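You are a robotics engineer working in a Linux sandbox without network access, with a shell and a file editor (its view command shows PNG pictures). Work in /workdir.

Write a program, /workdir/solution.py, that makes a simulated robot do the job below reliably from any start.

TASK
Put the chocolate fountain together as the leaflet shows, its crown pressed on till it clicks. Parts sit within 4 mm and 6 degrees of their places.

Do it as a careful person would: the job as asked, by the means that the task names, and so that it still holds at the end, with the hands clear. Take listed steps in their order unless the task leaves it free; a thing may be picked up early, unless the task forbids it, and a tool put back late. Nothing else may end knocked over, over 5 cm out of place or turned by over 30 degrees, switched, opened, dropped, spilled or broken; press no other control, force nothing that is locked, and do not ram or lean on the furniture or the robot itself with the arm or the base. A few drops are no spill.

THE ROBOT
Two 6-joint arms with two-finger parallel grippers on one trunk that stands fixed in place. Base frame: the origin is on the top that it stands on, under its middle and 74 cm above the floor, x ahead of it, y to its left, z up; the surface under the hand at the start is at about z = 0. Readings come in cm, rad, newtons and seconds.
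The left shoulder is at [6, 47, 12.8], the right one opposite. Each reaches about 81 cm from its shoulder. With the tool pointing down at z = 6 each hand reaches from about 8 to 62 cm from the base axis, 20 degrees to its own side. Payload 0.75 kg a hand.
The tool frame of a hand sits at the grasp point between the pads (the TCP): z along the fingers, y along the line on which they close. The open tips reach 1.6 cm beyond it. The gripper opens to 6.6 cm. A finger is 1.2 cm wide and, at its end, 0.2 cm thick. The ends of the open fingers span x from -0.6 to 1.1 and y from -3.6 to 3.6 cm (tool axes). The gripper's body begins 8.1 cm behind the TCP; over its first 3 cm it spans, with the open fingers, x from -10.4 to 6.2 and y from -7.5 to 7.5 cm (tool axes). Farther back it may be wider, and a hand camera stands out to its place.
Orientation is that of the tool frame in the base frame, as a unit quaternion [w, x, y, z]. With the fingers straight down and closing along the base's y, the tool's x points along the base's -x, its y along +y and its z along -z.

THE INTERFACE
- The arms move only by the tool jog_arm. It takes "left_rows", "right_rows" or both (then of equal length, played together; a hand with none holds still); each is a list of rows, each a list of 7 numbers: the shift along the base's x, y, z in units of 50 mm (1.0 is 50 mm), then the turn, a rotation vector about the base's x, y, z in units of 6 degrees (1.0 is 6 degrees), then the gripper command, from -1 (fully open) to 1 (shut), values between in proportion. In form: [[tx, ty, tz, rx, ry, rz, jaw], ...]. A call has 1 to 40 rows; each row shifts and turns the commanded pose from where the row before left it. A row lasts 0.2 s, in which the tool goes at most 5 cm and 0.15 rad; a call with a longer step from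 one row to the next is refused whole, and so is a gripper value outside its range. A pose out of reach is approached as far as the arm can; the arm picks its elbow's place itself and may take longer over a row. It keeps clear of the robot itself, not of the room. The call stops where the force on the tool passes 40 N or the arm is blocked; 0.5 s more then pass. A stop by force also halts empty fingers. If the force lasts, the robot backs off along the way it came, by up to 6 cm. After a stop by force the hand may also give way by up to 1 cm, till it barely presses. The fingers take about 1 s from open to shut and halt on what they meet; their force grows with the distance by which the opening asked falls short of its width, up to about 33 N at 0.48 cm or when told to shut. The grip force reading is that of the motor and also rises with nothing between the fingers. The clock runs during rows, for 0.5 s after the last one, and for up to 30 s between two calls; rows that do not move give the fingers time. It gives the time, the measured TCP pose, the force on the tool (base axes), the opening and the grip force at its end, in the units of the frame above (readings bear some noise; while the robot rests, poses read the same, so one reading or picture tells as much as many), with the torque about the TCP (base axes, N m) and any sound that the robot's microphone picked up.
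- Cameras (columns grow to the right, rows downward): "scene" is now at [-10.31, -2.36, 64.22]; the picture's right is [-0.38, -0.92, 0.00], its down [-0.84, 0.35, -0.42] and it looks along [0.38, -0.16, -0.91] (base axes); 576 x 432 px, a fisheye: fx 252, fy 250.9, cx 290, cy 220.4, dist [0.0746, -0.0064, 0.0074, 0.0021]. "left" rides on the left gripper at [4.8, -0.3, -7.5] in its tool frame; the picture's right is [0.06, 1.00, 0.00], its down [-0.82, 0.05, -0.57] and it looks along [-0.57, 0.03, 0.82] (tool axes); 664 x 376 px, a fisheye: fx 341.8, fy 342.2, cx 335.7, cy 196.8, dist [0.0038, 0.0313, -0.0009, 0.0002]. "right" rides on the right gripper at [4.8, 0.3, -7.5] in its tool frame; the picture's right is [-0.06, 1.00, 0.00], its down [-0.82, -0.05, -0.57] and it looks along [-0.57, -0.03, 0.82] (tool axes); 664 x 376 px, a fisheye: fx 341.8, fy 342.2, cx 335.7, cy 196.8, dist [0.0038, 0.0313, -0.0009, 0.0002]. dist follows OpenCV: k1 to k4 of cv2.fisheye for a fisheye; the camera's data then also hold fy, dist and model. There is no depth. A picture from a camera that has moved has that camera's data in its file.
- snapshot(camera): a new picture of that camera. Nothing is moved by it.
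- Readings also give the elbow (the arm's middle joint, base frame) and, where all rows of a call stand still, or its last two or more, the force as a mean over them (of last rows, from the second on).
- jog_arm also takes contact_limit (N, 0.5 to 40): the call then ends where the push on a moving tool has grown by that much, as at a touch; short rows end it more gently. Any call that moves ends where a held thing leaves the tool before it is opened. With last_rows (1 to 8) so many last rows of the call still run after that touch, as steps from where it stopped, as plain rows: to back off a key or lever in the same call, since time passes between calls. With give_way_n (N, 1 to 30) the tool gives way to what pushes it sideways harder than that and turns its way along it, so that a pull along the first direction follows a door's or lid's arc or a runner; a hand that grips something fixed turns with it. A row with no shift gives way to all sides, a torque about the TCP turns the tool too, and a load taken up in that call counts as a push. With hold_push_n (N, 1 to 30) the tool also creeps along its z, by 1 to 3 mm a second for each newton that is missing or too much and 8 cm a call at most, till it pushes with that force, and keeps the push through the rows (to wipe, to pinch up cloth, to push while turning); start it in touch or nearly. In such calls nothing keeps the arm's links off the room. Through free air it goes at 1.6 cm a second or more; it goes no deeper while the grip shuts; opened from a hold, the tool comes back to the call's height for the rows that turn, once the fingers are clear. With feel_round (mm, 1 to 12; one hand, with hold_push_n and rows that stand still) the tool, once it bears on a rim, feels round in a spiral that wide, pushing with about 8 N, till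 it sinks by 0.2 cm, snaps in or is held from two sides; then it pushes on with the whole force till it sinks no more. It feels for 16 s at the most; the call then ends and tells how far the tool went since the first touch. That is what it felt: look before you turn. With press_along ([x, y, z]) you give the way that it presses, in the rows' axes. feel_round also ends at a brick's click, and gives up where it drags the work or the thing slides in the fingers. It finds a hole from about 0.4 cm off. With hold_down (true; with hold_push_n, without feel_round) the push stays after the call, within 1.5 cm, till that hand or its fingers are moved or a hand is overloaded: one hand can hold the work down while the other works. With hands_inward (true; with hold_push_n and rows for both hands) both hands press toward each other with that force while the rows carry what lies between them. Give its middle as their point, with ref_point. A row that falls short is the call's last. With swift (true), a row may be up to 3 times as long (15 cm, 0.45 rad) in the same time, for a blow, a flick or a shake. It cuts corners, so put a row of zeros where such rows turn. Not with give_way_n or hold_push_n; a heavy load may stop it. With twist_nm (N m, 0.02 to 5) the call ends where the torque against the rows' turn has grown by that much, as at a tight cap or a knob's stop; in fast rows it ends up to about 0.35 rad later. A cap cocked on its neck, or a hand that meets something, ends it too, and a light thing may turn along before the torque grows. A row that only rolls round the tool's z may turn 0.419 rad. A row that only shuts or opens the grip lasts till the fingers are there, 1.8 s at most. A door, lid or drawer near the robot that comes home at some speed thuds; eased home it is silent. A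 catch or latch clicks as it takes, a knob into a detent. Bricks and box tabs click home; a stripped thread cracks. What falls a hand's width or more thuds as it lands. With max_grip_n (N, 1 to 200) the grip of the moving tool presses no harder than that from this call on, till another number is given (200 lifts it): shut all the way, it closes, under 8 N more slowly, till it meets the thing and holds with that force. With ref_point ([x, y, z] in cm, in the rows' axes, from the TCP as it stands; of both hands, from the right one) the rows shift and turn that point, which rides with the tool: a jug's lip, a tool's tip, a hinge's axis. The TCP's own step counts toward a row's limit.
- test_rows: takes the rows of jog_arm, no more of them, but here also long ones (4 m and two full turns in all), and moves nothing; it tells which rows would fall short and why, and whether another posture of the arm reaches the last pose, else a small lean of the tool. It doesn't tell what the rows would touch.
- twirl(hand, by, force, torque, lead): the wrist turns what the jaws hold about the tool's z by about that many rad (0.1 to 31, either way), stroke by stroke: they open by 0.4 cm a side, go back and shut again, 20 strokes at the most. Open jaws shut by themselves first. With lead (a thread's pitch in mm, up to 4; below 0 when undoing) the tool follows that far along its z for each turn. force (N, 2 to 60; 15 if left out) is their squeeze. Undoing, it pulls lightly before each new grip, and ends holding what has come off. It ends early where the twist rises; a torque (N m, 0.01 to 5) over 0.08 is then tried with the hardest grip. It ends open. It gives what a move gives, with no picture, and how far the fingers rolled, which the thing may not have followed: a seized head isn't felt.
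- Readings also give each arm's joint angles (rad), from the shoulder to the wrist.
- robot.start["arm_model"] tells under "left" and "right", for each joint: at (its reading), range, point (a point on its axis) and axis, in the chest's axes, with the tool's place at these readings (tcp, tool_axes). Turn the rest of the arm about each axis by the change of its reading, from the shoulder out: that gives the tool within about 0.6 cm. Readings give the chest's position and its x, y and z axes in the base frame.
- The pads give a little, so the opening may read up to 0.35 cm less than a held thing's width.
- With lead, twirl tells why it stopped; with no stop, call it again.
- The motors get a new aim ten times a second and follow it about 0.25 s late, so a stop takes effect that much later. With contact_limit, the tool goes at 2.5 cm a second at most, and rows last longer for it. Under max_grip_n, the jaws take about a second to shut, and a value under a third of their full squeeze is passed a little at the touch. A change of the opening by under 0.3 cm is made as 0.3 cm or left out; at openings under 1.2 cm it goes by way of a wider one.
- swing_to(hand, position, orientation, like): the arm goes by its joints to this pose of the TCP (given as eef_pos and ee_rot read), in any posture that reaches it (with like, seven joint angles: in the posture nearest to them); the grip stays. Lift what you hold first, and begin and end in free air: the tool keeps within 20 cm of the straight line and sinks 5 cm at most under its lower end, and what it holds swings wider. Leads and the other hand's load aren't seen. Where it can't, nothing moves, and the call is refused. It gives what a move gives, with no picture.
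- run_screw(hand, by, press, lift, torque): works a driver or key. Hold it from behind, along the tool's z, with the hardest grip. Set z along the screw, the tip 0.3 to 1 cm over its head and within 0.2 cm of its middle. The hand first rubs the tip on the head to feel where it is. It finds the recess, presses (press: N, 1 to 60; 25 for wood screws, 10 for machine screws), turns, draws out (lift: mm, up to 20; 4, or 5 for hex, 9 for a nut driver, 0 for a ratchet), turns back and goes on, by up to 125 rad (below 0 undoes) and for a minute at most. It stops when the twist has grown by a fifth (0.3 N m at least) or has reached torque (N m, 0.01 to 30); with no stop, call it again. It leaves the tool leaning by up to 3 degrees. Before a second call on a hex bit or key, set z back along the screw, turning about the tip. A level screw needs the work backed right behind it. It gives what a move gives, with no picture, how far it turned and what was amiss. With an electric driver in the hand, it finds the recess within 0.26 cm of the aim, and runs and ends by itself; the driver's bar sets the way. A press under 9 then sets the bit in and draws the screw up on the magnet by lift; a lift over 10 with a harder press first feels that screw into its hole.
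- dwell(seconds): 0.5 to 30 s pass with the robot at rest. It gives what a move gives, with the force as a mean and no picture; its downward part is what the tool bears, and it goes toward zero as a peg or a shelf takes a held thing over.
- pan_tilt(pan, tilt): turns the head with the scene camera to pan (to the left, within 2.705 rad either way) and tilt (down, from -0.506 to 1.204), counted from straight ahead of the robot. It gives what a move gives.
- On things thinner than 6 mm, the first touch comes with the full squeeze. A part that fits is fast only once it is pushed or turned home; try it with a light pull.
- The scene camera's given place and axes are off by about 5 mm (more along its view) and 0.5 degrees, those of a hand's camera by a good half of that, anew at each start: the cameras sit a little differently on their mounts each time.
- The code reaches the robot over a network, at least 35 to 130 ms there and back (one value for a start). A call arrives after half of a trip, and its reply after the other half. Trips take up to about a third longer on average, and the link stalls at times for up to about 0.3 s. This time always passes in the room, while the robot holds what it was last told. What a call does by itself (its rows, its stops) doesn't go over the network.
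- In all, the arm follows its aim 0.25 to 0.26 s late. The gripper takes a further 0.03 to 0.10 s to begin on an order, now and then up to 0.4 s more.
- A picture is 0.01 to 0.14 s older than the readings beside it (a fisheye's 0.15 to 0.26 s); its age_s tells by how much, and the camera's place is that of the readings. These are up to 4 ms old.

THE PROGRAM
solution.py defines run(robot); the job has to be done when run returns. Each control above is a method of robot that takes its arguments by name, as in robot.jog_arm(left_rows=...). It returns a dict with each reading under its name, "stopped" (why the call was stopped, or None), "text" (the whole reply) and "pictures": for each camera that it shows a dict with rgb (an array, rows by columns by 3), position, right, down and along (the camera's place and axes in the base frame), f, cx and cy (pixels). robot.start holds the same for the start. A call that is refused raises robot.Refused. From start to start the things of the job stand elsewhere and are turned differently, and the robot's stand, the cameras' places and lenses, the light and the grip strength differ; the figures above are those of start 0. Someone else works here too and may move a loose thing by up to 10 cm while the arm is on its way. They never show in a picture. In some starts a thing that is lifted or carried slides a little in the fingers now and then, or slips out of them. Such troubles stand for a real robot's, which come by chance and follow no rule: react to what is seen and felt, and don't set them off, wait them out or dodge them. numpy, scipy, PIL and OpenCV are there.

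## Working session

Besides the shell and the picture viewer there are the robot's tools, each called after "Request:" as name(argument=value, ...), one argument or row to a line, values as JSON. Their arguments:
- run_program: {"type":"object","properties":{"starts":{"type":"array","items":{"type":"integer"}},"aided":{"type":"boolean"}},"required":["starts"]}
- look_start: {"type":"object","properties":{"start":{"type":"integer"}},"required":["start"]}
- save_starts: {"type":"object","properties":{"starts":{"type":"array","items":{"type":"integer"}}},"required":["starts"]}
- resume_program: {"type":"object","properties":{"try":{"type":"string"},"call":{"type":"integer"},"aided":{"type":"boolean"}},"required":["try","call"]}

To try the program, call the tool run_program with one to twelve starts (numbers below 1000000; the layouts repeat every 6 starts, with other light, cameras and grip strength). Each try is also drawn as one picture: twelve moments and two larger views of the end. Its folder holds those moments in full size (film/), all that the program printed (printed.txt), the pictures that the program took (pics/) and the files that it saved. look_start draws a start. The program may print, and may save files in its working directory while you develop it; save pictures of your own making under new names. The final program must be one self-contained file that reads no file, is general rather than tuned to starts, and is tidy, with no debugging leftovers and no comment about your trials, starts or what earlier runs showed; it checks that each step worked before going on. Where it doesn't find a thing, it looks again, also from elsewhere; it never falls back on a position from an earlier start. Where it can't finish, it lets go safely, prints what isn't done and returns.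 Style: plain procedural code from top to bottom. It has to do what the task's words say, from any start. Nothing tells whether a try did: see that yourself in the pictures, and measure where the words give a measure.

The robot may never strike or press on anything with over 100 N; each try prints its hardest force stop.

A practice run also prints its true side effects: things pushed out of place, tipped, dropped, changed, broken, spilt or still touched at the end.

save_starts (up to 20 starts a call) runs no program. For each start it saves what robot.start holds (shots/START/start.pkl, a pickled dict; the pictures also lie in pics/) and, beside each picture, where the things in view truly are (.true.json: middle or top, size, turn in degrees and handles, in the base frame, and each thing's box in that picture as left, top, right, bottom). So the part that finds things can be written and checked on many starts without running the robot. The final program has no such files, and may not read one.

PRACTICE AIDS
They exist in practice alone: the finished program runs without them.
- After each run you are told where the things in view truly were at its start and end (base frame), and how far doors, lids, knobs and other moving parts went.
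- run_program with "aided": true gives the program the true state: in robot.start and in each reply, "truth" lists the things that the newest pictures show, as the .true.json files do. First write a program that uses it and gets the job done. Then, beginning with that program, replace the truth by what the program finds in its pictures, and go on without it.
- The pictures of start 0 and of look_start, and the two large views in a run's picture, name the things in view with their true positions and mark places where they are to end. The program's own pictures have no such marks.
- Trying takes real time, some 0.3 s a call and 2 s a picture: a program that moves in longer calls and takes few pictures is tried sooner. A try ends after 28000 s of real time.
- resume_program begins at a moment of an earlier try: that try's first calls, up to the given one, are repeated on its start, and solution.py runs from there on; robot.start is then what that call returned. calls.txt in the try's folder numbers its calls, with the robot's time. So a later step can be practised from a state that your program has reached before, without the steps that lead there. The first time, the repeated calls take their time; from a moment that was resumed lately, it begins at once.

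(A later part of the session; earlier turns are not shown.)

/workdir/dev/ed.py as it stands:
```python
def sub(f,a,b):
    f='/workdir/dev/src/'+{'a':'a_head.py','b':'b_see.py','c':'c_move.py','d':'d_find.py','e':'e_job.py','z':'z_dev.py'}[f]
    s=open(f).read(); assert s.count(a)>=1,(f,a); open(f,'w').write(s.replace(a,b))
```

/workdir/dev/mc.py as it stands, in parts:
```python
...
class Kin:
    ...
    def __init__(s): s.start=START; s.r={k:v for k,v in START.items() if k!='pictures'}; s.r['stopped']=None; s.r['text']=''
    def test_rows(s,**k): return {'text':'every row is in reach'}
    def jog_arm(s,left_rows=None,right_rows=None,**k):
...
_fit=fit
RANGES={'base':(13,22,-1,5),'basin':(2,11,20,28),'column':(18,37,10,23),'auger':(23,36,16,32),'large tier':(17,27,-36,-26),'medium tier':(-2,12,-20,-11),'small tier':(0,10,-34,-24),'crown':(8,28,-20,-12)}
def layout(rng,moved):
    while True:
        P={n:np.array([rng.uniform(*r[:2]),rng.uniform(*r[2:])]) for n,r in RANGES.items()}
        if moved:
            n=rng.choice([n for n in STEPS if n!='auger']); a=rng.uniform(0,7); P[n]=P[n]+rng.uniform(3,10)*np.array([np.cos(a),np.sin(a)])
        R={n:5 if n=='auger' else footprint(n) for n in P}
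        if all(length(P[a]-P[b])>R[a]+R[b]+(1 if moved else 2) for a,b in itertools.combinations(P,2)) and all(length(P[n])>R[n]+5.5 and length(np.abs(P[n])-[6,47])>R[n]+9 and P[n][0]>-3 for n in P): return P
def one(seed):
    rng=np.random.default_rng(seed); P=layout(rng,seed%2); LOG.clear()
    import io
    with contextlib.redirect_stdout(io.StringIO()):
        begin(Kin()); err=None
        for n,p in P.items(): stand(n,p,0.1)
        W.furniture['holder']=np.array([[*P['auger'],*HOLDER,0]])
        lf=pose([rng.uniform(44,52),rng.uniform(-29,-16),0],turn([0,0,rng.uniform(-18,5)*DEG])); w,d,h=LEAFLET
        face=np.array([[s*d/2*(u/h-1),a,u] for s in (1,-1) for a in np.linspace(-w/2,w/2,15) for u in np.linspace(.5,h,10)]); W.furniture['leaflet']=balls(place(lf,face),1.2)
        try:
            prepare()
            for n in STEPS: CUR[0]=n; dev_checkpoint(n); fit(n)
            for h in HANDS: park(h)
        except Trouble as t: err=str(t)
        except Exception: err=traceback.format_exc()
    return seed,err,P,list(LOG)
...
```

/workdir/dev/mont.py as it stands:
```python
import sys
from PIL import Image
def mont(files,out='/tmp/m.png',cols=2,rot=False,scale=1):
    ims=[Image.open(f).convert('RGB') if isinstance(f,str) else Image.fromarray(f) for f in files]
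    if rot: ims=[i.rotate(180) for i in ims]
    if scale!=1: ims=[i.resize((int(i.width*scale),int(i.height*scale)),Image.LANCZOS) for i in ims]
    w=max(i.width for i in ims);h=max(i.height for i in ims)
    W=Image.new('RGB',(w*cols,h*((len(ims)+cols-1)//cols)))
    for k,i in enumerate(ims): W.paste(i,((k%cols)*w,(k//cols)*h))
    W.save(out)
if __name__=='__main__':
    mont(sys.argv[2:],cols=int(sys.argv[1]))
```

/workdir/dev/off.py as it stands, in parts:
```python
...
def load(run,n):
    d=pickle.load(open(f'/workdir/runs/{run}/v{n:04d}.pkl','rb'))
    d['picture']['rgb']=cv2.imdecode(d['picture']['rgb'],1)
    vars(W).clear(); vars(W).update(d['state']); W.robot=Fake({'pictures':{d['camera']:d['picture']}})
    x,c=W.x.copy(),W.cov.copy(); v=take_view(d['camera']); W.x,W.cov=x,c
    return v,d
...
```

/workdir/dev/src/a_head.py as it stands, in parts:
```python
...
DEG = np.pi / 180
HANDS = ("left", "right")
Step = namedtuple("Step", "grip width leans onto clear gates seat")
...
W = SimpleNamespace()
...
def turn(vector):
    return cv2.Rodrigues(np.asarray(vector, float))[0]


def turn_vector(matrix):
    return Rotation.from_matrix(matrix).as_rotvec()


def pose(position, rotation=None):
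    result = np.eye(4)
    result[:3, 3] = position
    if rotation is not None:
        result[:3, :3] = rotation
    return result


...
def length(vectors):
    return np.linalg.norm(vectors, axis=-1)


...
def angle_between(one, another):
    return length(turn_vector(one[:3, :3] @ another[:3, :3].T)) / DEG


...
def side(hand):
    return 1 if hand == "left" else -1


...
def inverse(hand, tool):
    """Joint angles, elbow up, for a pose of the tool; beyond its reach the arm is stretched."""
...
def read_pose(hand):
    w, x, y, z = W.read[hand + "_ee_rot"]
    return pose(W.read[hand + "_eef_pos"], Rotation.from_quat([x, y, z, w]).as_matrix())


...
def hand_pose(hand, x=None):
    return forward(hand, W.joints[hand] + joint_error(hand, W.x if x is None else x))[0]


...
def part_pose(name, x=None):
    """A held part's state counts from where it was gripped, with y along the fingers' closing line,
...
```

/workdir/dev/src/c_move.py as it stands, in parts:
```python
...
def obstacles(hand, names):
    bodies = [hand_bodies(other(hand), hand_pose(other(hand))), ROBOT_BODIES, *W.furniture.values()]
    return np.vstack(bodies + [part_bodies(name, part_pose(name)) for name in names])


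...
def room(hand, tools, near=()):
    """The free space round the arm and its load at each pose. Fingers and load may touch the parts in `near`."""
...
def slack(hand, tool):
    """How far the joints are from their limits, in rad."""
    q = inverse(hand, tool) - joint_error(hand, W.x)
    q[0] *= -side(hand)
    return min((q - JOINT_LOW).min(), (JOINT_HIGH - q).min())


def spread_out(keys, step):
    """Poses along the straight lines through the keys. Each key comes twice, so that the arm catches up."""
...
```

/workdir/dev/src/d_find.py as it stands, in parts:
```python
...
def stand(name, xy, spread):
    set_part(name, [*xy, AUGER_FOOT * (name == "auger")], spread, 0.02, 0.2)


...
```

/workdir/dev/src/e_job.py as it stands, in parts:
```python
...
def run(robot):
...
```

```bash
cd /workdir/runs/038_start0; cut -c1-260 log.txt
```

```text
3   !! test_rows None ["right hand would fall short: row 1, 2 (row 1: the arm would meet the robot's body; short by 6.9 cm and 0.192 rad; no clear posture reaches the last pose from here; it does with the tool turned by [-0.175, 0.314, 0.384] rad about the bas
3 right (-1, -12) 120 47 q [ 1.54 -0.03  2.58  1.92  0.42  0.8 ] room 3.6 right hand would fall short: row 1, 2 (row 1: the arm would meet the robot's body; short by 6.9 cm and 0.192 rad; no clear posture reaches the last pose from here; it does with the tool 
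4   !! test_rows None ["right hand would fall short: row 1, 2 (row 1: the arm would meet the robot's body; short by 3.2 cm and 0.087 rad; no clear posture reaches the last pose from here; it does with the tool turned by [-0.122, 0.122, 0.192] rad about the bas
4 right (-1, -12) 136 47 q [1.41 0.05 2.48 1.48 0.65 0.91] room 3.6 right hand would fall short: row 1, 2 (row 1: the arm would meet the robot's body; short by 3.2 cm and 0.087 rad; no clear posture reaches the last pose from here; it does with the tool turned
5   !! test_rows None ["right hand would fall short: row 2 (row 2: the arm would meet the robot's body; short by 18.7 cm and 0.0 rad; no clear posture reaches the last pose from here; it does with the tool turned by [-0.157, 0.087, 0.192] rad about the base ax
5 right (-1, -12) 152 47 q [1.34 0.14 2.34 1.2  0.86 0.9 ] room 3.6 right hand would fall short: row 2 (row 2: the arm would meet the robot's body; short by 18.7 cm and 0.0 rad; no clear posture reaches the last pose from here; it does with the tool turned by 
6 right (-1, -12) 168 47 q [1.33 0.24 2.18 1.   1.05 0.86] room 2.1 every row is in reach
7   !! test_rows None ["right hand would fall short: row 1, 2 (row 1: the arm would meet the robot's body; short by 0.6 cm and 0.017 rad; no clear posture reaches the last pose from here; it does with the tool turned by [-0.14, 0.175, 0.14] rad about the base 
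7 right (-1, -12) 184 47 q [1.35 0.34 2.01 0.84 1.24 0.81] room 0.5 right hand would fall short: row 1, 2 (row 1: the arm would meet the robot's body; short by 0.6 cm and 0.017 rad; no clear posture reaches the last pose from here; it does with the tool turned
8   !! test_rows None ["right hand would fall short: row 1, 2 (row 1: the arm would meet the robot's body; short by 4.0 cm and 0.087 rad; no clear posture reaches the last pose from here; it does with the tool turned by [0.052, 0.209, -0.14] rad about the base
8 right (-1, -12) 200 47 q [1.39 0.43 1.84 0.69 1.41 0.73] room -1.4 right hand would fall short: row 1, 2 (row 1: the arm would meet the robot's body; short by 4.0 cm and 0.087 rad; no clear posture reaches the last pose from here; it does with the tool turne
9   !! test_rows None ["right hand would fall short: row 1, 2 (row 1: the arm would meet the robot's body; short by 15.4 cm and 0.367 rad; no clear posture reaches the last pose from here)"]
9 right (-1, -12) 120 20 q [ 1.69 -0.    2.27  0.26  0.56  2.54] room 5.0 right hand would fall short: row 1, 2 (row 1: the arm would meet the robot's body; short by 15.4 cm and 0.367 rad; no clear posture reaches the last pose from here)
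10   !! test_rows None ["right hand would fall short: row 1, 2 (row 1: the arm would meet the robot's body; short by 14.5 cm and 0.262 rad; no clear posture reaches the last pose from here)"]
10 right (-1, -12) 136 20 q [1.63 0.03 2.23 0.39 0.65 2.11] room 3.6 right hand would fall short: row 1, 2 (row 1: the arm would meet the robot's body; short by 14.5 cm and 0.262 rad; no clear posture reaches the last pose from here)
11   !! test_rows None ["right hand would fall short: row 1, 2 (row 1: the arm would meet the robot's body; short by 14.0 cm and 0.192 rad; no clear posture reaches the last pose from here; it does with the tool turned by [0.244, 0.454, 0.0] rad about the base
11 right (-1, -12) 152 20 q [1.59 0.08 2.17 0.45 0.77 1.77] room 2.2 right hand would fall short: row 1, 2 (row 1: the arm would meet the robot's body; short by 14.0 cm and 0.192 rad; no clear posture reaches the last pose from here; it does with the tool turn
12   !! test_rows None ["right hand would fall short: row 1, 2 (row 1: the arm would meet the robot's body; short by 14.1 cm and 0.122 rad; no clear posture reaches the last pose from here; it does with the tool turned by [0.105, 0.506, 0.0] rad about the base
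12 right (-1, -12) 168 20 q [1.57 0.13 2.1  0.45 0.89 1.5 ] room 1.0 right hand would fall short: row 1, 2 (row 1: the arm would meet the robot's body; short by 14.1 cm and 0.122 rad; no clear posture reaches the last pose from here; it does with the tool turn
13   !! test_rows None ["right hand would fall short: row 1, 2 (row 1: the arm would meet the robot's body; short by 14.3 cm and 0.105 rad; no clear posture reaches the last pose from here; it does with the tool turned by [-0.035, 0.524, 0.0] rad about the bas
13 right (-1, -12) 184 20 q [1.56 0.18 2.02 0.42 1.01 1.26] room 0.1 right hand would fall short: row 1, 2 (row 1: the arm would meet the robot's body; short by 14.3 cm and 0.105 rad; no clear posture reaches the last pose from here; it does with the tool turn
14   !! test_rows None ["right hand would fall short: row 1, 2 (row 1: the arm would meet the robot's body; short by 14.9 cm and 0.157 rad; no clear posture reaches the last pose from here)"]
14 right (-1, -12) 200 20 q [1.58 0.24 1.94 0.37 1.11 1.04] room -0.2 right hand would fall short: row 1, 2 (row 1: the arm would meet the robot's body; short by 14.9 cm and 0.157 rad; no clear posture reaches the last pose from here)
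15   !! test_rows None ["right hand would fall short: row 1, 2 (row 1: the arm would meet the robot's body; short by 6.6 cm and 0.192 rad; no clear posture reaches the last pose from here; it does with the tool turned by [-0.175, 0.314, 0.384] rad about the ba
15 right (-2, -16) 120 47 q [ 1.59 -0.14  2.72  2.03  0.4   0.71] room 3.6 right hand would fall short: row 1, 2 (row 1: the arm would meet the robot's body; short by 6.6 cm and 0.192 rad; no clear posture reaches the last pose from here; it does with the tool
16   !! test_rows None ["right hand would fall short: row 1, 2 (row 1: the arm would meet the robot's body; short by 3.4 cm and 0.087 rad; no clear posture reaches the last pose from here; it does with the tool turned by [-0.122, 0.122, 0.192] rad about the ba
16 right (-2, -16) 136 47 q [ 1.43 -0.06  2.62  1.54  0.64  0.85] room 3.6 right hand would fall short: row 1, 2 (row 1: the arm would meet the robot's body; short by 3.4 cm and 0.087 rad; no clear posture reaches the last pose from here; it does with the tool
17   !! test_rows None ["right hand would fall short: row 1, 2 (row 1: the arm would meet the robot's body; short by 0.6 cm and 0.017 rad; no clear posture reaches the last pose from here; it does with the tool turned by [-0.157, 0.087, 0.192] rad about the ba
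17 right (-2, -16) 152 47 q [1.35 0.04 2.49 1.25 0.84 0.84] room 3.6 right hand would fall short: row 1, 2 (row 1: the arm would meet the robot's body; short by 0.6 cm and 0.017 rad; no clear posture reaches the last pose from here; it does with the tool turne
18 right (-2, -16) 168 47 q [1.33 0.14 2.34 1.03 1.02 0.81] room 3.6 every row is in reach
19   !! test_rows None ["right hand would fall short: row 1, 2 (row 1: the arm would meet the robot's body; short by 0.9 cm and 0.017 rad; no clear posture reaches the last pose from here; it does with the tool turned by [-0.14, 0.175, 0.14] rad about the base
19 right (-2, -16) 184 47 q [1.35 0.24 2.18 0.86 1.19 0.75] room 3.6 right hand would fall short: row 1, 2 (row 1: the arm would meet the robot's body; short by 0.9 cm and 0.017 rad; no clear posture reaches the last pose from here; it does with the tool turne
20   !! test_rows None ["right hand would fall short: row 1, 2 (row 1: the arm would meet the robot's body; short by 4.0 cm and 0.087 rad; no clear posture reaches the last pose from here; it does with the tool turned by [-0.087, 0.244, 0.0] rad about the base
20 right (-2, -16) 200 47 q [1.4  0.33 2.02 0.71 1.35 0.68] room 1.6 right hand would fall short: row 1, 2 (row 1: the arm would meet the robot's body; short by 4.0 cm and 0.087 rad; no clear posture reaches the last pose from here; it does with the tool turne
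21   !! test_rows None ["right hand would fall short: row 1, 2 (row 1: the arm would meet the robot's body; short by 14.6 cm and 0.367 rad; no clear posture reaches the last pose from here)"]
21 right (-2, -16) 120 20 q [ 1.75 -0.11  2.41  0.23  0.53  2.61] room 6.5 right hand would fall short: row 1, 2 (row 1: the arm would meet the robot's body; short by 14.6 cm and 0.367 rad; no clear posture reaches the last pose from here)
22   !! test_rows None ["right hand would fall short: row 1, 2 (row 1: the arm would meet the robot's body; short by 13.7 cm and 0.262 rad; no clear posture reaches the last pose from here)"]
22 right (-2, -16) 136 20 q [ 1.68 -0.08  2.37  0.39  0.62  2.15] room 6.5 right hand would fall short: row 1, 2 (row 1: the arm would meet the robot's body; short by 13.7 cm and 0.262 rad; no clear posture reaches the last pose from here)
23   !! test_rows None ["right hand would fall short: row 1, 2 (row 1: the arm would meet the robot's body; short by 13.2 cm and 0.192 rad; no clear posture reaches the last pose from here; it does with the tool turned by [0.244, 0.454, 0.0] rad about the base
23 right (-2, -16) 152 20 q [ 1.63 -0.04  2.32  0.46  0.73  1.79] room 5.9 right hand would fall short: row 1, 2 (row 1: the arm would meet the robot's body; short by 13.2 cm and 0.192 rad; no clear posture reaches the last pose from here; it does with the too
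24   !! test_rows None ["right hand would fall short: row 1, 2 (row 1: the arm would meet the robot's body; short by 13.1 cm and 0.122 rad; no clear posture reaches the last pose from here; it does with the tool turned by [0.105, 0.506, 0.0] rad about the base
24 right (-2, -16) 168 20 q [1.6  0.02 2.25 0.46 0.84 1.5 ] room 4.8 right hand would fall short: row 1, 2 (row 1: the arm would meet the robot's body; short by 13.1 cm and 0.122 rad; no clear posture reaches the last pose from here; it does with the tool turn
25   !! test_rows None ["right hand would fall short: row 1, 2 (row 1: the arm would meet the robot's body; short by 13.4 cm and 0.122 rad; no clear posture reaches the last pose from here; it does with the tool turned by [-0.035, 0.524, 0.0] rad about the bas
25 right (-2, -16) 184 20 q [1.59 0.07 2.18 0.43 0.95 1.26] room 3.8 right hand would fall short: row 1, 2 (row 1: the arm would meet the robot's body; short by 13.4 cm and 0.122 rad; no clear posture reaches the last pose from here; it does with the tool turn
26   !! test_rows None ["right hand would fall short: row 1, 2 (row 1: the arm would meet the robot's body; short by 14.1 cm and 0.157 rad; no clear posture reaches the last pose from here)"]
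26 right (-2, -16) 200 20 q [1.61 0.13 2.1  0.38 1.06 1.04] room 3.2 right hand would fall short: row 1, 2 (row 1: the arm would meet the robot's body; short by 14.1 cm and 0.157 rad; no clear posture reaches the last pose from here)
27   !! test_rows None ["right hand would fall short: row 1, 2 (row 1: the arm would meet the robot's body; short by 5.6 cm and 0.175 rad; no clear posture reaches the last pose from here; it does with the tool turned by [-0.175, 0.314, 0.384] rad about the ba
27 right (-3, -22) 120 47 q [ 1.69 -0.35  2.91  2.14  0.35  0.69] room 3.6 right hand would fall short: row 1, 2 (row 1: the arm would meet the robot's body; short by 5.6 cm and 0.175 rad; no clear posture reaches the last pose from here; it does with the tool
28   !! test_rows None ["right hand would fall short: row 1, 2 (row 1: the arm would meet the robot's body; short by 2.5 cm and 0.07 rad; no clear posture reaches the last pose from here; it does with the tool turned by [-0.122, 0.122, 0.192] rad about the bas
28 right (-3, -22) 136 47 q [ 1.44 -0.25  2.82  1.57  0.63  0.82] room 3.6 right hand would fall short: row 1, 2 (row 1: the arm would meet the robot's body; short by 2.5 cm and 0.07 rad; no clear posture reaches the last pose from here; it does with the tool 
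29 right (-3, -22) 152 47 q [ 1.33 -0.12  2.7   1.27  0.84  0.78] room 3.6 every row is in reach
30 right (-3, -22) 168 47 q [ 1.31 -0.01  2.55  1.05  1.    0.73] room 3.6 every row is in reach
31   !! test_rows None ["right hand would fall short: row 2 (row 2: the arm would meet the robot's body; short by 17.0 cm and 0.0 rad; another posture of the arm reaches the last pose)"]
31 right (-3, -22) 184 47 q [1.34 0.1  2.4  0.88 1.14 0.68] room 3.6 right hand would fall short: row 2 (row 2: the arm would meet the robot's body; short by 17.0 cm and 0.0 rad; another posture of the arm reaches the last pose)
32   !! test_rows None ["right hand would fall short: row 1, 2 (row 1: the arm would meet the robot's body; short by 3.1 cm and 0.07 rad; no clear posture reaches the last pose from here; it does with the tool turned by [-0.087, 0.244, 0.0] rad about the base 
32 right (-3, -22) 200 47 q [1.4  0.19 2.26 0.72 1.27 0.62] room 3.6 right hand would fall short: row 1, 2 (row 1: the arm would meet the robot's body; short by 3.1 cm and 0.07 rad; no clear posture reaches the last pose from here; it does with the tool turned
33   !! test_rows None ["right hand would fall short: row 1, 2 (row 1: the arm would meet the robot's body; short by 12.7 cm and 0.367 rad; no clear posture reaches the last pose from here)"]
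33 right (-3, -22) 120 20 q [ 1.85 -0.3   2.59  0.17  0.52  2.76] room 6.5 right hand would fall short: row 1, 2 (row 1: the arm would meet the robot's body; short by 12.7 cm and 0.367 rad; no clear posture reaches the last pose from here)
34   !! test_rows None ["right hand would fall short: row 1, 2 (row 1: the arm would meet the robot's body; short by 11.8 cm and 0.244 rad; no clear posture reaches the last pose from here; it does with the tool turned by [0.0, 0.506, 0.122] rad about the base
34 right (-3, -22) 136 20 q [ 1.76 -0.27  2.56  0.36  0.59  2.25] room 6.5 right hand would fall short: row 1, 2 (row 1: the arm would meet the robot's body; short by 11.8 cm and 0.244 rad; no clear posture reaches the last pose from here; it does with the too
35   !! test_rows None ["right hand would fall short: row 1, 2 (row 1: the arm would meet the robot's body; short by 11.4 cm and 0.175 rad; no clear posture reaches the last pose from here; it does with the tool turned by [0.244, 0.454, 0.0] rad about the base
35 right (-3, -22) 152 20 q [ 1.69 -0.22  2.52  0.46  0.69  1.85] room 6.5 right hand would fall short: row 1, 2 (row 1: the arm would meet the robot's body; short by 11.4 cm and 0.175 rad; no clear posture reaches the last pose from here; it does with the too
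36   !! test_rows None ["right hand would fall short: row 1, 2 (row 1: the arm would meet the robot's body; short by 11.2 cm and 0.122 rad; no clear posture reaches the last pose from here; it does with the tool turned by [0.105, 0.506, 0.0] rad about the base
< truncated lines 64-78 >
...short by 13.3 cm and 0.314 rad; no clear posture reaches the last pose from here; it does with the tool turned by [0.14, 0.489, 0.122] rad about the bas
45 right (2, -9) 120 20 q [1.58 0.08 2.17 0.3  0.61 2.41] room 3.5 right hand would fall short: row 1, 2 (row 1: the arm would meet the robot's body; short by 13.3 cm and 0.314 rad; no clear posture reaches the last pose from here; it does with the tool turned
46   !! test_rows None ["right hand would fall short: row 1, 2 (row 1: the arm would meet the robot's body; short by 12.1 cm and 0.227 rad; no clear posture reaches the last pose from here; it does with the tool turned by [0.0, 0.506, 0.122] rad about the base
46 right (2, -9) 136 20 q [1.53 0.11 2.12 0.4  0.71 2.02] room 2.6 right hand would fall short: row 1, 2 (row 1: the arm would meet the robot's body; short by 12.1 cm and 0.227 rad; no clear posture reaches the last pose from here; it does with the tool turned
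47   !! test_rows None ["right hand would fall short: row 1, 2 (row 1: the arm would meet the robot's body; short by 11.2 cm and 0.14 rad; no clear posture reaches the last pose from here; it does with the tool turned by [-0.14, 0.489, 0.122] rad about the bas
47 right (2, -9) 152 20 q [1.5  0.16 2.06 0.44 0.83 1.71] room 1.2 right hand would fall short: row 1, 2 (row 1: the arm would meet the robot's body; short by 11.2 cm and 0.14 rad; no clear posture reaches the last pose from here; it does with the tool turned 
48   !! test_rows None ["right hand would fall short: row 1, 2 (row 1: the arm would meet the robot's body; short by 11.1 cm and 0.105 rad; no clear posture reaches the last pose from here; it does with the tool turned by [0.419, 0.297, -0.122] rad about the b
48 right (2, -9) 168 20 q [1.49 0.21 1.98 0.43 0.95 1.44] room -0.2 right hand would fall short: row 1, 2 (row 1: the arm would meet the robot's body; short by 11.1 cm and 0.105 rad; no clear posture reaches the last pose from here; it does with the tool turne
49   !! test_rows None ["right hand would fall short: row 1, 2 (row 1: the arm would meet the robot's body; short by 11.4 cm and 0.087 rad; no clear posture reaches the last pose from here; it does with the tool turned by [0.332, 0.401, -0.122] rad about the b
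49 right (2, -9) 184 20 q [1.49 0.27 1.89 0.4  1.07 1.21] room -1.5 right hand would fall short: row 1, 2 (row 1: the arm would meet the robot's body; short by 11.4 cm and 0.087 rad; no clear posture reaches the last pose from here; it does with the tool turne
50   !! test_rows None ["right hand would fall short: row 1, 2 (row 1: the arm would meet the robot's body; short by 12.5 cm and 0.14 rad; no clear posture reaches the last pose from here)"]
50 right (2, -9) 200 20 q [1.5  0.32 1.81 0.34 1.18 0.99] room -2.6 right hand would fall short: row 1, 2 (row 1: the arm would meet the robot's body; short by 12.5 cm and 0.14 rad; no clear posture reaches the last pose from here)
51   !! test_rows None ["left hand would fall short: row 1, 2 (row 1: the arm would meet the robot's body; short by 5.6 cm and 0.105 rad; no clear posture reaches the last pose from here; it does with the tool turned by [-0.087, 0.227, 0.105] rad about the bas
51 left (-1.6, 22.8) 160 35 q [-1.44  0.13  2.34 -0.62  1.08 -0.68] room 3.4 left hand would fall short: row 1, 2 (row 1: the arm would meet the robot's body; short by 5.6 cm and 0.105 rad; no clear posture reaches the last pose from here; it does with the too
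52   !! test_rows None ["left hand would fall short: row 1, 2 (row 1: the arm would meet the robot's body; short by 3.4 cm and 0.052 rad; no clear posture reaches the last pose from here; it does with the tool turned by [-0.14, 0.192, 0.105] rad about the base
52 left (-1.6, 22.8) 176 35 q [-1.4   0.05  2.45 -0.75  0.96 -0.79] room 3.4 left hand would fall short: row 1, 2 (row 1: the arm would meet the robot's body; short by 3.4 cm and 0.052 rad; no clear posture reaches the last pose from here; it does with the too
53   !! test_rows None ["left hand would fall short: row 1, 2 (row 1: the arm would meet the robot's body; short by 2.4 cm and 0.035 rad; no clear posture reaches the last pose from here; it does with the tool turned by [-0.192, 0.157, 0.105] rad about the bas
53 left (-1.6, 22.8) 192 35 q [-1.38 -0.04  2.57 -0.89  0.83 -0.9 ] room 3.4 left hand would fall short: row 1, 2 (row 1: the arm would meet the robot's body; short by 2.4 cm and 0.035 rad; no clear posture reaches the last pose from here; it does with the too
54   !! test_rows None ["left hand would fall short: row 1, 2 (row 1: the arm would meet the robot's body; short by 3.0 cm and 0.07 rad; no clear posture reaches the last pose from here; it does with the tool turned by [-0.122, 0.227, 0.0] rad about the base a
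54 left (-1.6, 22.8) 208 35 q [-1.41 -0.13  2.68 -1.06  0.67 -1.02] room 3.4 left hand would fall short: row 1, 2 (row 1: the arm would meet the robot's body; short by 3.0 cm and 0.07 rad; no clear posture reaches the last pose from here; it does with the tool
55   !! test_rows None ["left hand would fall short: row 1, 2 (row 1: the arm would meet the robot's body; short by 4.7 cm and 0.122 rad; no clear posture reaches the last pose from here; it does with the tool turned by [-0.175, 0.192, 0.0] rad about the base 
55 left (-1.6, 22.8) 224 35 q [-1.5  -0.23  2.78 -1.24  0.48 -1.17] room 3.4 left hand would fall short: row 1, 2 (row 1: the arm would meet the robot's body; short by 4.7 cm and 0.122 rad; no clear posture reaches the last pose from here; it does with the too
56   !! test_rows None ["left hand would fall short: row 1, 2 (row 1: the arm would meet the robot's body; short by 7.2 cm and 0.227 rad; no clear posture reaches the last pose from here; it does with the tool turned by [-0.175, 0.454, -0.209] rad about the ba
56 left (-1.6, 22.8) 240 35 q [-1.69 -0.3   2.84 -1.45  0.23 -1.36] room 3.4 left hand would fall short: row 1, 2 (row 1: the arm would meet the robot's body; short by 7.2 cm and 0.227 rad; no clear posture reaches the last pose from here; it does with the too
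57   !! test_rows None ["left hand would fall short: row 1, 2 (row 1: the arm would meet the robot's body; short by 10.9 cm and 0.14 rad; no clear posture reaches the last pose from here; it does with the tool turned by [-0.209, 0.471, 0.122] rad about the bas
57 left (-1.6, 22.8) 160 20 q [-1.6   0.    2.38 -0.42  0.92 -0.97] room 4.9 left hand would fall short: row 1, 2 (row 1: the arm would meet the robot's body; short by 10.9 cm and 0.14 rad; no clear posture reaches the last pose from here; it does with the too
58   !! test_rows None ["left hand would fall short: row 1, 2 (row 1: the arm would meet the robot's body; short by 10.1 cm and 0.087 rad; no clear posture reaches the last pose from here; it does with the tool turned by [-0.314, 0.401, 0.122] rad about the ba
58 left (-1.6, 22.8) 176 20 q [-1.58 -0.05  2.45 -0.48  0.83 -1.17] room 4.9 left hand would fall short: row 1, 2 (row 1: the arm would meet the robot's body; short by 10.1 cm and 0.087 rad; no clear posture reaches the last pose from here; it does with the to
59   !! test_rows None ["left hand would fall short: row 1, 2 (row 1: the arm would meet the robot's body; short by 9.8 cm and 0.105 rad; no clear posture reaches the last pose from here; it does with the tool turned by [-0.105, 0.506, 0.0] rad about the base 
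59 left (-1.6, 22.8) 192 20 q [-1.59 -0.11  2.52 -0.53  0.72 -1.4 ] room 4.9 left hand would fall short: row 1, 2 (row 1: the arm would meet the robot's body; short by 9.8 cm and 0.105 rad; no clear posture reaches the last pose from here; it does with the too
60   !! test_rows None ["left hand would fall short: row 1, 2 (row 1: the arm would meet the robot's body; short by 9.9 cm and 0.157 rad; no clear posture reaches the last pose from here; it does with the tool turned by [-0.244, 0.471, 0.0] rad about the base 
60 left (-1.6, 22.8) 208 20 q [-1.63 -0.17  2.58 -0.53  0.61 -1.69] room 4.9 left hand would fall short: row 1, 2 (row 1: the arm would meet the robot's body; short by 9.9 cm and 0.157 rad; no clear posture reaches the last pose from here; it does with the too
61   !! test_rows None ["left hand would fall short: row 1, 2 (row 1: the arm would meet the robot's body; short by 10.5 cm and 0.227 rad; no clear posture reaches the last pose from here; it does with the tool turned by [-0.367, 0.384, 0.0] rad about the base
61 left (-1.6, 22.8) 224 20 q [-1.69 -0.22  2.63 -0.47  0.5  -2.08] room 4.9 left hand would fall short: row 1, 2 (row 1: the arm would meet the robot's body; short by 10.5 cm and 0.227 rad; no clear posture reaches the last pose from here; it does with the to
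62   !! test_rows None ["left hand would fall short: row 1, 2 (row 1: the arm would meet the robot's body; short by 11.4 cm and 0.332 rad; no clear posture reaches the last pose from here; it does with the tool turned by [-0.14, 0.489, -0.122] rad about the ba
62 left (-1.6, 22.8) 240 20 q [-1.79 -0.25  2.66 -0.26  0.41 -2.61] room 4.9 left hand would fall short: row 1, 2 (row 1: the arm would meet the robot's body; short by 11.4 cm and 0.332 rad; no clear posture reaches the last pose from here; it does with the to
63   !! test_rows None ["left hand would fall short: row 1, 2 (row 1: the arm would meet the robot's body; short by 10.2 cm and 0.157 rad; no clear posture reaches the last pose from here; it does with the tool turned by [-0.157, 0.454, 0.209] rad about the ba
63 left (-2.5, 15.8) 160 35 q [-1.49  0.29  2.07 -0.61  1.14 -0.78] room 1.5 left hand would fall short: row 1, 2 (row 1: the arm would meet the robot's body; short by 10.2 cm and 0.157 rad; no clear posture reaches the last pose from here; it does with the to
64   !! test_rows None ["left hand would fall short: row 1, 2 (row 1: the arm would meet the robot's body; short by 8.1 cm and 0.122 rad; no clear posture reaches the last pose from here; it does with the tool turned by [-0.279, 0.384, 0.209] rad about the bas
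64 left (-2.5, 15.8) 176 35 q [-1.46  0.21  2.2  -0.74  1.   -0.9 ] room 3.0 left hand would fall short: row 1, 2 (row 1: the arm would meet the robot's body; short by 8.1 cm and 0.122 rad; no clear posture reaches the last pose from here; it does with the too
65   !! test_rows None ["left hand would fall short: row 1, 2 (row 1: the arm would meet the robot's body; short by 7.4 cm and 0.105 rad; no clear posture reaches the last pose from here; it does with the tool turned by [-0.052, 0.262, 0.0] rad about the base 
65 left (-2.5, 15.8) 192 35 q [-1.46  0.13  2.32 -0.88  0.84 -1.01] room 3.4 left hand would fall short: row 1, 2 (row 1: the arm would meet the robot's body; short by 7.4 cm and 0.105 rad; no clear posture reaches the last pose from here; it does with the too
66   !! test_rows None ["left hand would fall short: row 1, 2 (row 1: the arm would meet the robot's body; short by 7.8 cm and 0.14 rad; no clear posture reaches the last pose from here; it does with the tool turned by [-0.244, 0.471, 0.0] rad about the base a
66 left (-2.5, 15.8) 208 35 q [-1.49  0.05  2.44 -1.04  0.66 -1.13] room 3.4 left hand would fall short: row 1, 2 (row 1: the arm would meet the robot's body; short by 7.8 cm and 0.14 rad; no clear posture reaches the last pose from here; it does with the tool
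67   !! test_rows None ["left hand would fall short: row 1, 2 (row 1: the arm would meet the robot's body; short by 9.2 cm and 0.209 rad; no clear posture reaches the last pose from here; it does with the tool turned by [-0.367, 0.384, 0.0] rad about the base 
67 left (-2.5, 15.8) 224 35 q [-1.56 -0.02  2.54 -1.22  0.46 -1.25] room 3.4 left hand would fall short: row 1, 2 (row 1: the arm would meet the robot's body; short by 9.2 cm and 0.209 rad; no clear posture reaches the last pose from here; it does with the too
68   !! test_rows None ["left hand would fall short: row 1, 2 (row 1: the arm would meet the robot's body; short by 11.3 cm and 0.297 rad; no clear posture reaches the last pose from here; it does with the tool turned by [-0.175, 0.454, -0.209] rad about the b
68 left (-2.5, 15.8) 240 35 q [-1.69 -0.07  2.61 -1.43  0.23 -1.38] room 3.4 left hand would fall short: row 1, 2 (row 1: the arm would meet the robot's body; short by 11.3 cm and 0.297 rad; no clear posture reaches the last pose from here; it does with the to
69   !! test_rows None ["left hand would fall short: row 1, 2 (row 1: the arm would meet the robot's body; short by 15.3 cm and 0.157 rad; no clear posture reaches the last pose from here)"]
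69 left (-2.5, 15.8) 160 20 q [-1.62  0.19  2.12 -0.4   0.98 -1.02] room 2.3 left hand would fall short: row 1, 2 (row 1: the arm would meet the robot's body; short by 15.3 cm and 0.157 rad; no clear posture reaches the last pose from here)
70   !! test_rows None ["left hand would fall short: row 1, 2 (row 1: the arm would meet the robot's body; short by 14.6 cm and 0.122 rad; no clear posture reaches the last pose from here)"]
70 left (-2.5, 15.8) 176 20 q [-1.61  0.14  2.2  -0.46  0.88 -1.23] room 2.8 left hand would fall short: row 1, 2 (row 1: the arm would meet the robot's body; short by 14.6 cm and 0.122 rad; no clear posture reaches the last pose from here)
71   !! test_rows None ["left hand would fall short: row 1, 2 (row 1: the arm would meet the robot's body; short by 14.3 cm and 0.122 rad; no clear posture reaches the last pose from here)"]
71 left (-2.5, 15.8) 192 20 q [-1.62  0.08  2.27 -0.5   0.76 -1.46] room 4.1 left hand would fall short: row 1, 2 (row 1: the arm would meet the robot's body; short by 14.3 cm and 0.122 rad; no clear posture reaches the last pose from here)
72   !! test_rows None ["left hand would fall short: row 1, 2 (row 1: the arm would meet the robot's body; short by 14.4 cm and 0.209 rad; no clear posture reaches the last pose from here)"]
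72 left (-2.5, 15.8) 208 20 q [-1.65  0.03  2.34 -0.51  0.64 -1.74] room 4.9 left hand would fall short: row 1, 2 (row 1: the arm would meet the robot's body; short by 14.4 cm and 0.209 rad; no clear posture reaches the last pose from here)
73   !! test_rows None ["left hand would fall short: row 1, 2 (row 1: the arm would meet the robot's body; short by 14.8 cm and 0.279 rad; no clear posture reaches the last pose from here)"]
73 left (-2.5, 15.8) 224 20 q [-1.69 -0.01  2.39 -0.44  0.52 -2.1 ] room 4.9 left hand would fall short: row 1, 2 (row 1: the arm would meet the robot's body; short by 14.8 cm and 0.279 rad; no clear posture reaches the last pose from here)
74   !! test_rows None ["left hand would fall short: row 1, 2 (row 1: the arm would meet the robot's body; short by 15.6 cm and 0.384 rad; no clear posture reaches the last pose from here)"]
74 left (-2.5, 15.8) 240 20 q [-1.76 -0.04  2.43 -0.27  0.43 -2.58] room 4.9 left hand would fall short: row 1, 2 (row 1: the arm would meet the robot's body; short by 15.6 cm and 0.384 rad; no clear posture reaches the last pose from here)
74 end t=4 wall 42 cpu 1 {'jog_arm': (2, 4), 'test_rows': (72, 38)}
```

```bash
cd /workdir/dev; cat > y3.py <<'E'
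exec(open('off.py').read())
O={h:[] for h in HANDS}
for f in sorted(glob.glob('/workdir/runs/03[47]*/check_medium.pkl')+glob.glob('/workdir/runs/02[5-7]*/check_medium.pkl')):
    c,s=pickle.load(open(f,'rb')); run=f.split('/')[3]
    for h in HANDS: O[h].append(np.degrees(s['x'][s['at'][h,'offset']]))
    L=open(f.replace('check_medium.pkl','log.txt')).read().split('===== medium')[1].split('=====')[0]
    print(run,int(run.split('start')[1])%6,O['right'][-1][:3],[l for l in L.split('\n') if ' go right' in l][0][:170])
for h in HANDS: print(h,np.mean(O[h],0),np.std(O[h],0),np.abs(O[h]).max(0))
E
python3 y3.py
```

```text
025_start2 2 [-0.24 -0.22  0.55] 266 go right [ -0.5  -15.7   11.32] heading 144 lean 53 room 2.0 slack 0.01 keys 5 top 19 way room 0.6 margin 1.2 failed 0
026_start11 5 [-0.8   0.1  -0.34] 295 go right [ -0.27 -12.83  11.31] heading 152 lean 53 room 2.0 slack 0.00 keys 5 top 20 way room 0.4 margin 1.2 failed 0
026_start6 0 [-2.04 -0.42 -0.09] 361 go right [ 10.41 -16.39  11.39] heading 136 lean 47 room 3.6 slack 0.32 keys 5 top 21 way room 0.8 margin 1.2 failed 0
026_start7 1 [ 0.09  0.44 -0.36] 264 go right [  0.6  -18.81  11.4 ] heading 152 lean 47 room 3.6 slack 0.07 keys 5 top 20 way room 0.5 margin 1.2 failed 0
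026_start9 3 [-0.83 -0.32 -0.36] 281 go right [  2.8  -16.64  11.38] heading 160 lean 47 room 2.9 slack 0.11 keys 5 top 20 way room 0.6 margin 1.2 failed 0
027_start10 4 [-0.76 -0.57  0.27] 309 go right [  0.33 -14.55  11.38] heading 160 lean 47 room 1.3 slack 0.00 keys 5 top 20 way room 0.5 margin 1.2 failed 0
027_start12 0 [-1.86 -0.57  0.03] 291 go right [ 10.19 -16.34  11.38] heading 136 lean 47 room 3.6 slack 0.32 keys 5 top 20 way room 0.7 margin 1.2 failed 0
027_start14 2 [-0.23 -0.23  0.49] 351 go right [ -0.49 -15.7   11.31] heading 144 lean 53 room 2.0 slack 0.01 keys 5 top 20 way room 0.4 margin 1.2 failed 0
027_start15 3 [-0.8  -0.4  -0.19] 282 go right [  2.78 -16.7   11.38] heading 160 lean 47 room 2.9 slack 0.11 keys 5 top 28 way room 0.9 margin 1.2 failed 0
027_start8 2 [-0.27 -0.1   0.38] 300 go right [ -0.47 -15.65  11.31] heading 144 lean 53 room 2.0 slack 0.01 keys 5 top 20 way room 0.6 margin 1.2 failed 0
034_start14 2 [-0.25 -0.19  0.41] 292 go right [ -0.45 -15.7   11.31] heading 144 lean 53 room 2.0 slack 0.01 keys 5 top 20 way room 0.6 margin 1.2 failed 0
034_start16 4 [-0.79 -0.67  0.49] 311 go right [  0.29 -14.56  11.39] heading 160 lean 47 room 1.3 slack 0.00 keys 5 top 28 way room 0.8 margin 1.2 failed 0
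034_start17 5 [-0.82 -0.03 -0.08] 296 go right [ -0.29 -12.75  11.31] heading 160 lean 53 room 2.0 slack 0.01 keys 5 top 20 way room 0.6 margin 1.2 failed 0
034_start18 0 [-2.01 -0.4  -0.07] 317 go right [ 10.37 -16.36  11.4 ] heading 136 lean 47 room 3.6 slack 0.32 keys 5 top 20 way room 0.7 margin 1.2 failed 0
034_start19 1 [ 0.13  0.37 -0.22] 259 go right [  0.53 -18.82  11.38] heading 152 lean 47 room 3.6 slack 0.07 keys 5 top 20 way room 0.4 margin 1.2 failed 0
034_start20 2 [-0.28 -0.22  0.52] 305 go right [ -0.43 -15.68  11.31] heading 144 lean 53 room 2.0 slack 0.01 keys 5 top 20 way room 0.6 margin 1.2 failed 0
034_start21 3 [-0.81 -0.28 -0.34] 274 go right [  2.79 -16.68  11.38] heading 160 lean 47 room 2.9 slack 0.11 keys 5 top 20 way room 0.5 margin 1.2 failed 0
034_start22 4 [-0.72 -0.72  0.36] 360 go right [  0.25 -14.38  11.32] heading 184 lean 53 room 1.0 slack 0.01 keys 5 top 28 way room 2.3 margin 1.2 failed 1
037_start22 4 [-0.66 -0.71  0.33] 270 go right [  0.12 -14.75  11.31] heading 144 lean 53 room 1.1 slack 0.02 keys 2 top 25 way room 3.4 margin 1.2 failed 0
037_start23 5 [-0.71 -0.03 -0.05] 364 go right [ -0.33 -12.73  11.32] heading 160 lean 53 room 2.0 slack 0.01 keys 5 top 25 way room 3.9 margin 1.2 failed 0
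037_start24 0 [-2.13 -0.41 -0.14] 296 go right [ 10.49 -16.4   11.38] heading 136 lean 47 room 3.6 slack 0.33 keys 2 top 25 way room 4.2 margin 1.2 failed 0
037_start25 1 [ 0.11  0.28 -0.09] 369 go right [  0.48 -18.81  11.39] heading 152 lean 47 room 3.6 slack 0.06 keys 2 top 25 way room 4.0 margin 1.2 failed 0
037_start26 2 [-0.35 -0.29  0.61] 283 go right [ -0.43 -15.7   11.31] heading 144 lean 53 room 2.0 slack 0.01 keys 2 top 25 way room 3.7 margin 1.2 failed 0
037_start27 3 [-0.75 -0.39 -0.19] 283 go right [  2.78 -16.73  11.37] heading 160 lean 47 room 2.9 slack 0.11 keys 2 top 25 way room 3.8 margin 1.2 failed 0
037_start28 4 [-0.74 -0.71  0.48] 277 go right [  0.17 -14.75  11.32] heading 144 lean 53 room 1.1 slack 0.02 keys 2 top 25 way room 3.5 margin 1.2 failed 0
037_start29 5 [-0.75  0.05 -0.19] 286 go right [ -0.31 -12.73  11.3 ] heading 160 lean 53 room 2.0 slack 0.01 keys 5 top 25 way room 3.9 margin 1.2 failed 0
037_start30 0 [-1.8  -0.8   0.31] 291 go right [ 10.11 -16.35  11.39] heading 136 lean 47 room 3.6 slack 0.32 keys 2 top 25 way room 4.0 margin 1.2 failed 0
037_start31 1 [ 0.1   0.33 -0.15] 304 go right [  0.51 -18.79  11.38] heading 152 lean 47 room 3.6 slack 0.06 keys 2 top 25 way room 3.9 margin 1.2 failed 0
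037_start32 2 [-0.31 -0.21  0.51] 286 go right [ -0.45 -15.67  11.31] heading 144 lean 53 room 2.0 slack 0.01 keys 2 top 25 way room 3.7 margin 1.2 failed 0
037_start33 3 [-0.77 -0.35 -0.24] 274 go right [  2.78 -16.68  11.38] heading 160 lean 47 room 2.9 slack 0.11 keys 2 top 25 way room 3.8 margin 1.2 failed 0
left [ 0.58 -0.14 -0.08 -1.65  0.6  -0.27] [1.27 0.56 0.54 2.57 1.   1.43] [3.1  1.13 1.08 6.43 2.19 2.21]
right [-0.74 -0.26  0.09  1.07  1.08  0.19] [0.63 0.33 0.33 2.32 1.64 2.52] [2.13 0.8  0.61 4.81 3.61 4.51]
```

```bash
cd /workdir/dev; cp -r src src_038; python3 - <<'E'
from ed import sub
sub('a','"basin": Step(1.75, 5.6, (35, 25),','"basin": Step(1.75, 5.6, (35, 25, 42),')
sub('a','(47, 53, 40)','(47, 53, 40, 57)')
sub('a','(45, 50, 38)','(45, 50, 38, 55)')
sub('a','(35, 42, 27)','(35, 42, 27, 47)')
sub('c','''    """The free space round the arm and its load at each pose. Fingers and load may touch the parts in `near`."""
    standing = W.known - {name for name, (holder, _) in W.held.items() if holder == hand}
    everything, far = obstacles(hand, standing), obstacles(hand, standing - set(near))
    loads = {name: np.linalg.inv(hand_pose(hand)) @ part_pose(name) for name in W.known - standing}
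''','''    """The free space round the arm and its load at each pose.

    At work on the parts in `near`, the fingers may touch these, and the load doesn't count."""
    standing = W.known - {name for name, (holder, _) in W.held.items() if holder == hand}
    everything, far = obstacles(hand, standing), obstacles(hand, standing - set(near))
    loads = {name: np.linalg.inv(hand_pose(hand)) @ part_pose(name) for name in W.known - standing if not near}
''')
sub('c','''    least = min(0, slack(hand, start) - 0.02)
    halfway = turn(turn_vector(goal[:3, :3] @ start[:3, :3].T) / 2) @ start[:3, :3]
    middle = (start[:2, 3] + goal[:2, 3]) / 2
    stops = [[], [(start[:2, 3], goal[:3, :3])], [(goal[:2, 3], start[:3, :3])]]
    stops += [[(middle + shift, halfway)] for shift in ([8, 0], [-8, 0], [0, 10 * side(hand)], [12, 12 * side(hand)])]
''','''    least = min(0.01, slack(hand, start), slack(hand, goal)) - 0.01
    halfway = turn(turn_vector(goal[:3, :3] @ start[:3, :3].T) / 2) @ start[:3, :3]
    halfways = [halfway] + [turn([0, 0, np.pi]) @ halfway] * bool(angle_between(start, goal) > 100)
    middle = (start[:2, 3] + goal[:2, 3]) / 2
    stops = [[], [(start[:2, 3], goal[:3, :3])], [(goal[:2, 3], start[:3, :3])]]
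    stops += [[(middle + shift, rotation)] for rotation in halfways
              for shift in ([8, 0], [-8, 0], [0, 10 * side(hand)], [12, 12 * side(hand)])]
''')
sub('c','''        space = room(hand, spread_out(poses, 3), near).min() if spare > 0 else 0
        if space > 0.2:
            rated.append((cost - min(space, 3) - 5 * min(spare, 0.3), len(rated), poses))
''','''        space = room(hand, spread_out(poses, 3), near).min() if spare > -0.025 else 0
        if space > 0.2:
            rated.append((cost - min(space, 3) - 5 * min(spare, 0.3) - 200 * min(spare, 0), len(rated), poses))
''')
E
sed -i "s/'base':(13,22,-1,5)/'base':(13.5,22,-1,5)/; s/'medium tier':(-2,12,-20,-11)/'medium tier':(-1.5,12,-20,-11)/; s/and P\[n\]\[0\]>-3 for/and P[n][0]>R[n]-7.2 for/" mc.py
python3 - <<'E'
s=open('/workdir/dev/mc.py').read()
s=s.replace("        for n,p in P.items(): stand(n,p,0.1)\n","        for n,p in P.items(): stand(n,p,0.1)\n        for h in HANDS: W.x[W.at[h,'offset']]=rng.normal(size=6)*np.array([1.2,.5,.5,2.5,1.5,2])*DEG\n")
s=s.replace("def test_rows(s,**k): return {'text':'every row is in reach'}","""def test_rows(s,left_rows=None,right_rows=None):
        hand='left' if left_rows else 'right'; P=read_pose(hand); keys=[P]
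        for r in left_rows or right_rows: P=pose(P[:3,3]+5*np.array(r[:3]),turn(np.array(r[3:6])*6*DEG)@P[:3,:3]); keys.append(P)
        return {'text':'body' if max(-side(hand)*inverse(hand,k)[0] for k in spread_out(keys,5))>1.333 else 'every row is in reach'}""")
s=s.replace("if all(length(P[a]-P[b])>R[a]+R[b]+(1 if moved else 2)","if length(P['base']-P['column'])>12.6 and all(length(P[a]-P[b])>R[a]+R[b]+(1 if moved else 2)")
open('/workdir/dev/mc.py','w').write(s)
E
time python3 mc.py 0 100
```

```text
0 of 100
real	8m24.683s
user	16m11.772s
sys	0m0.195s
```

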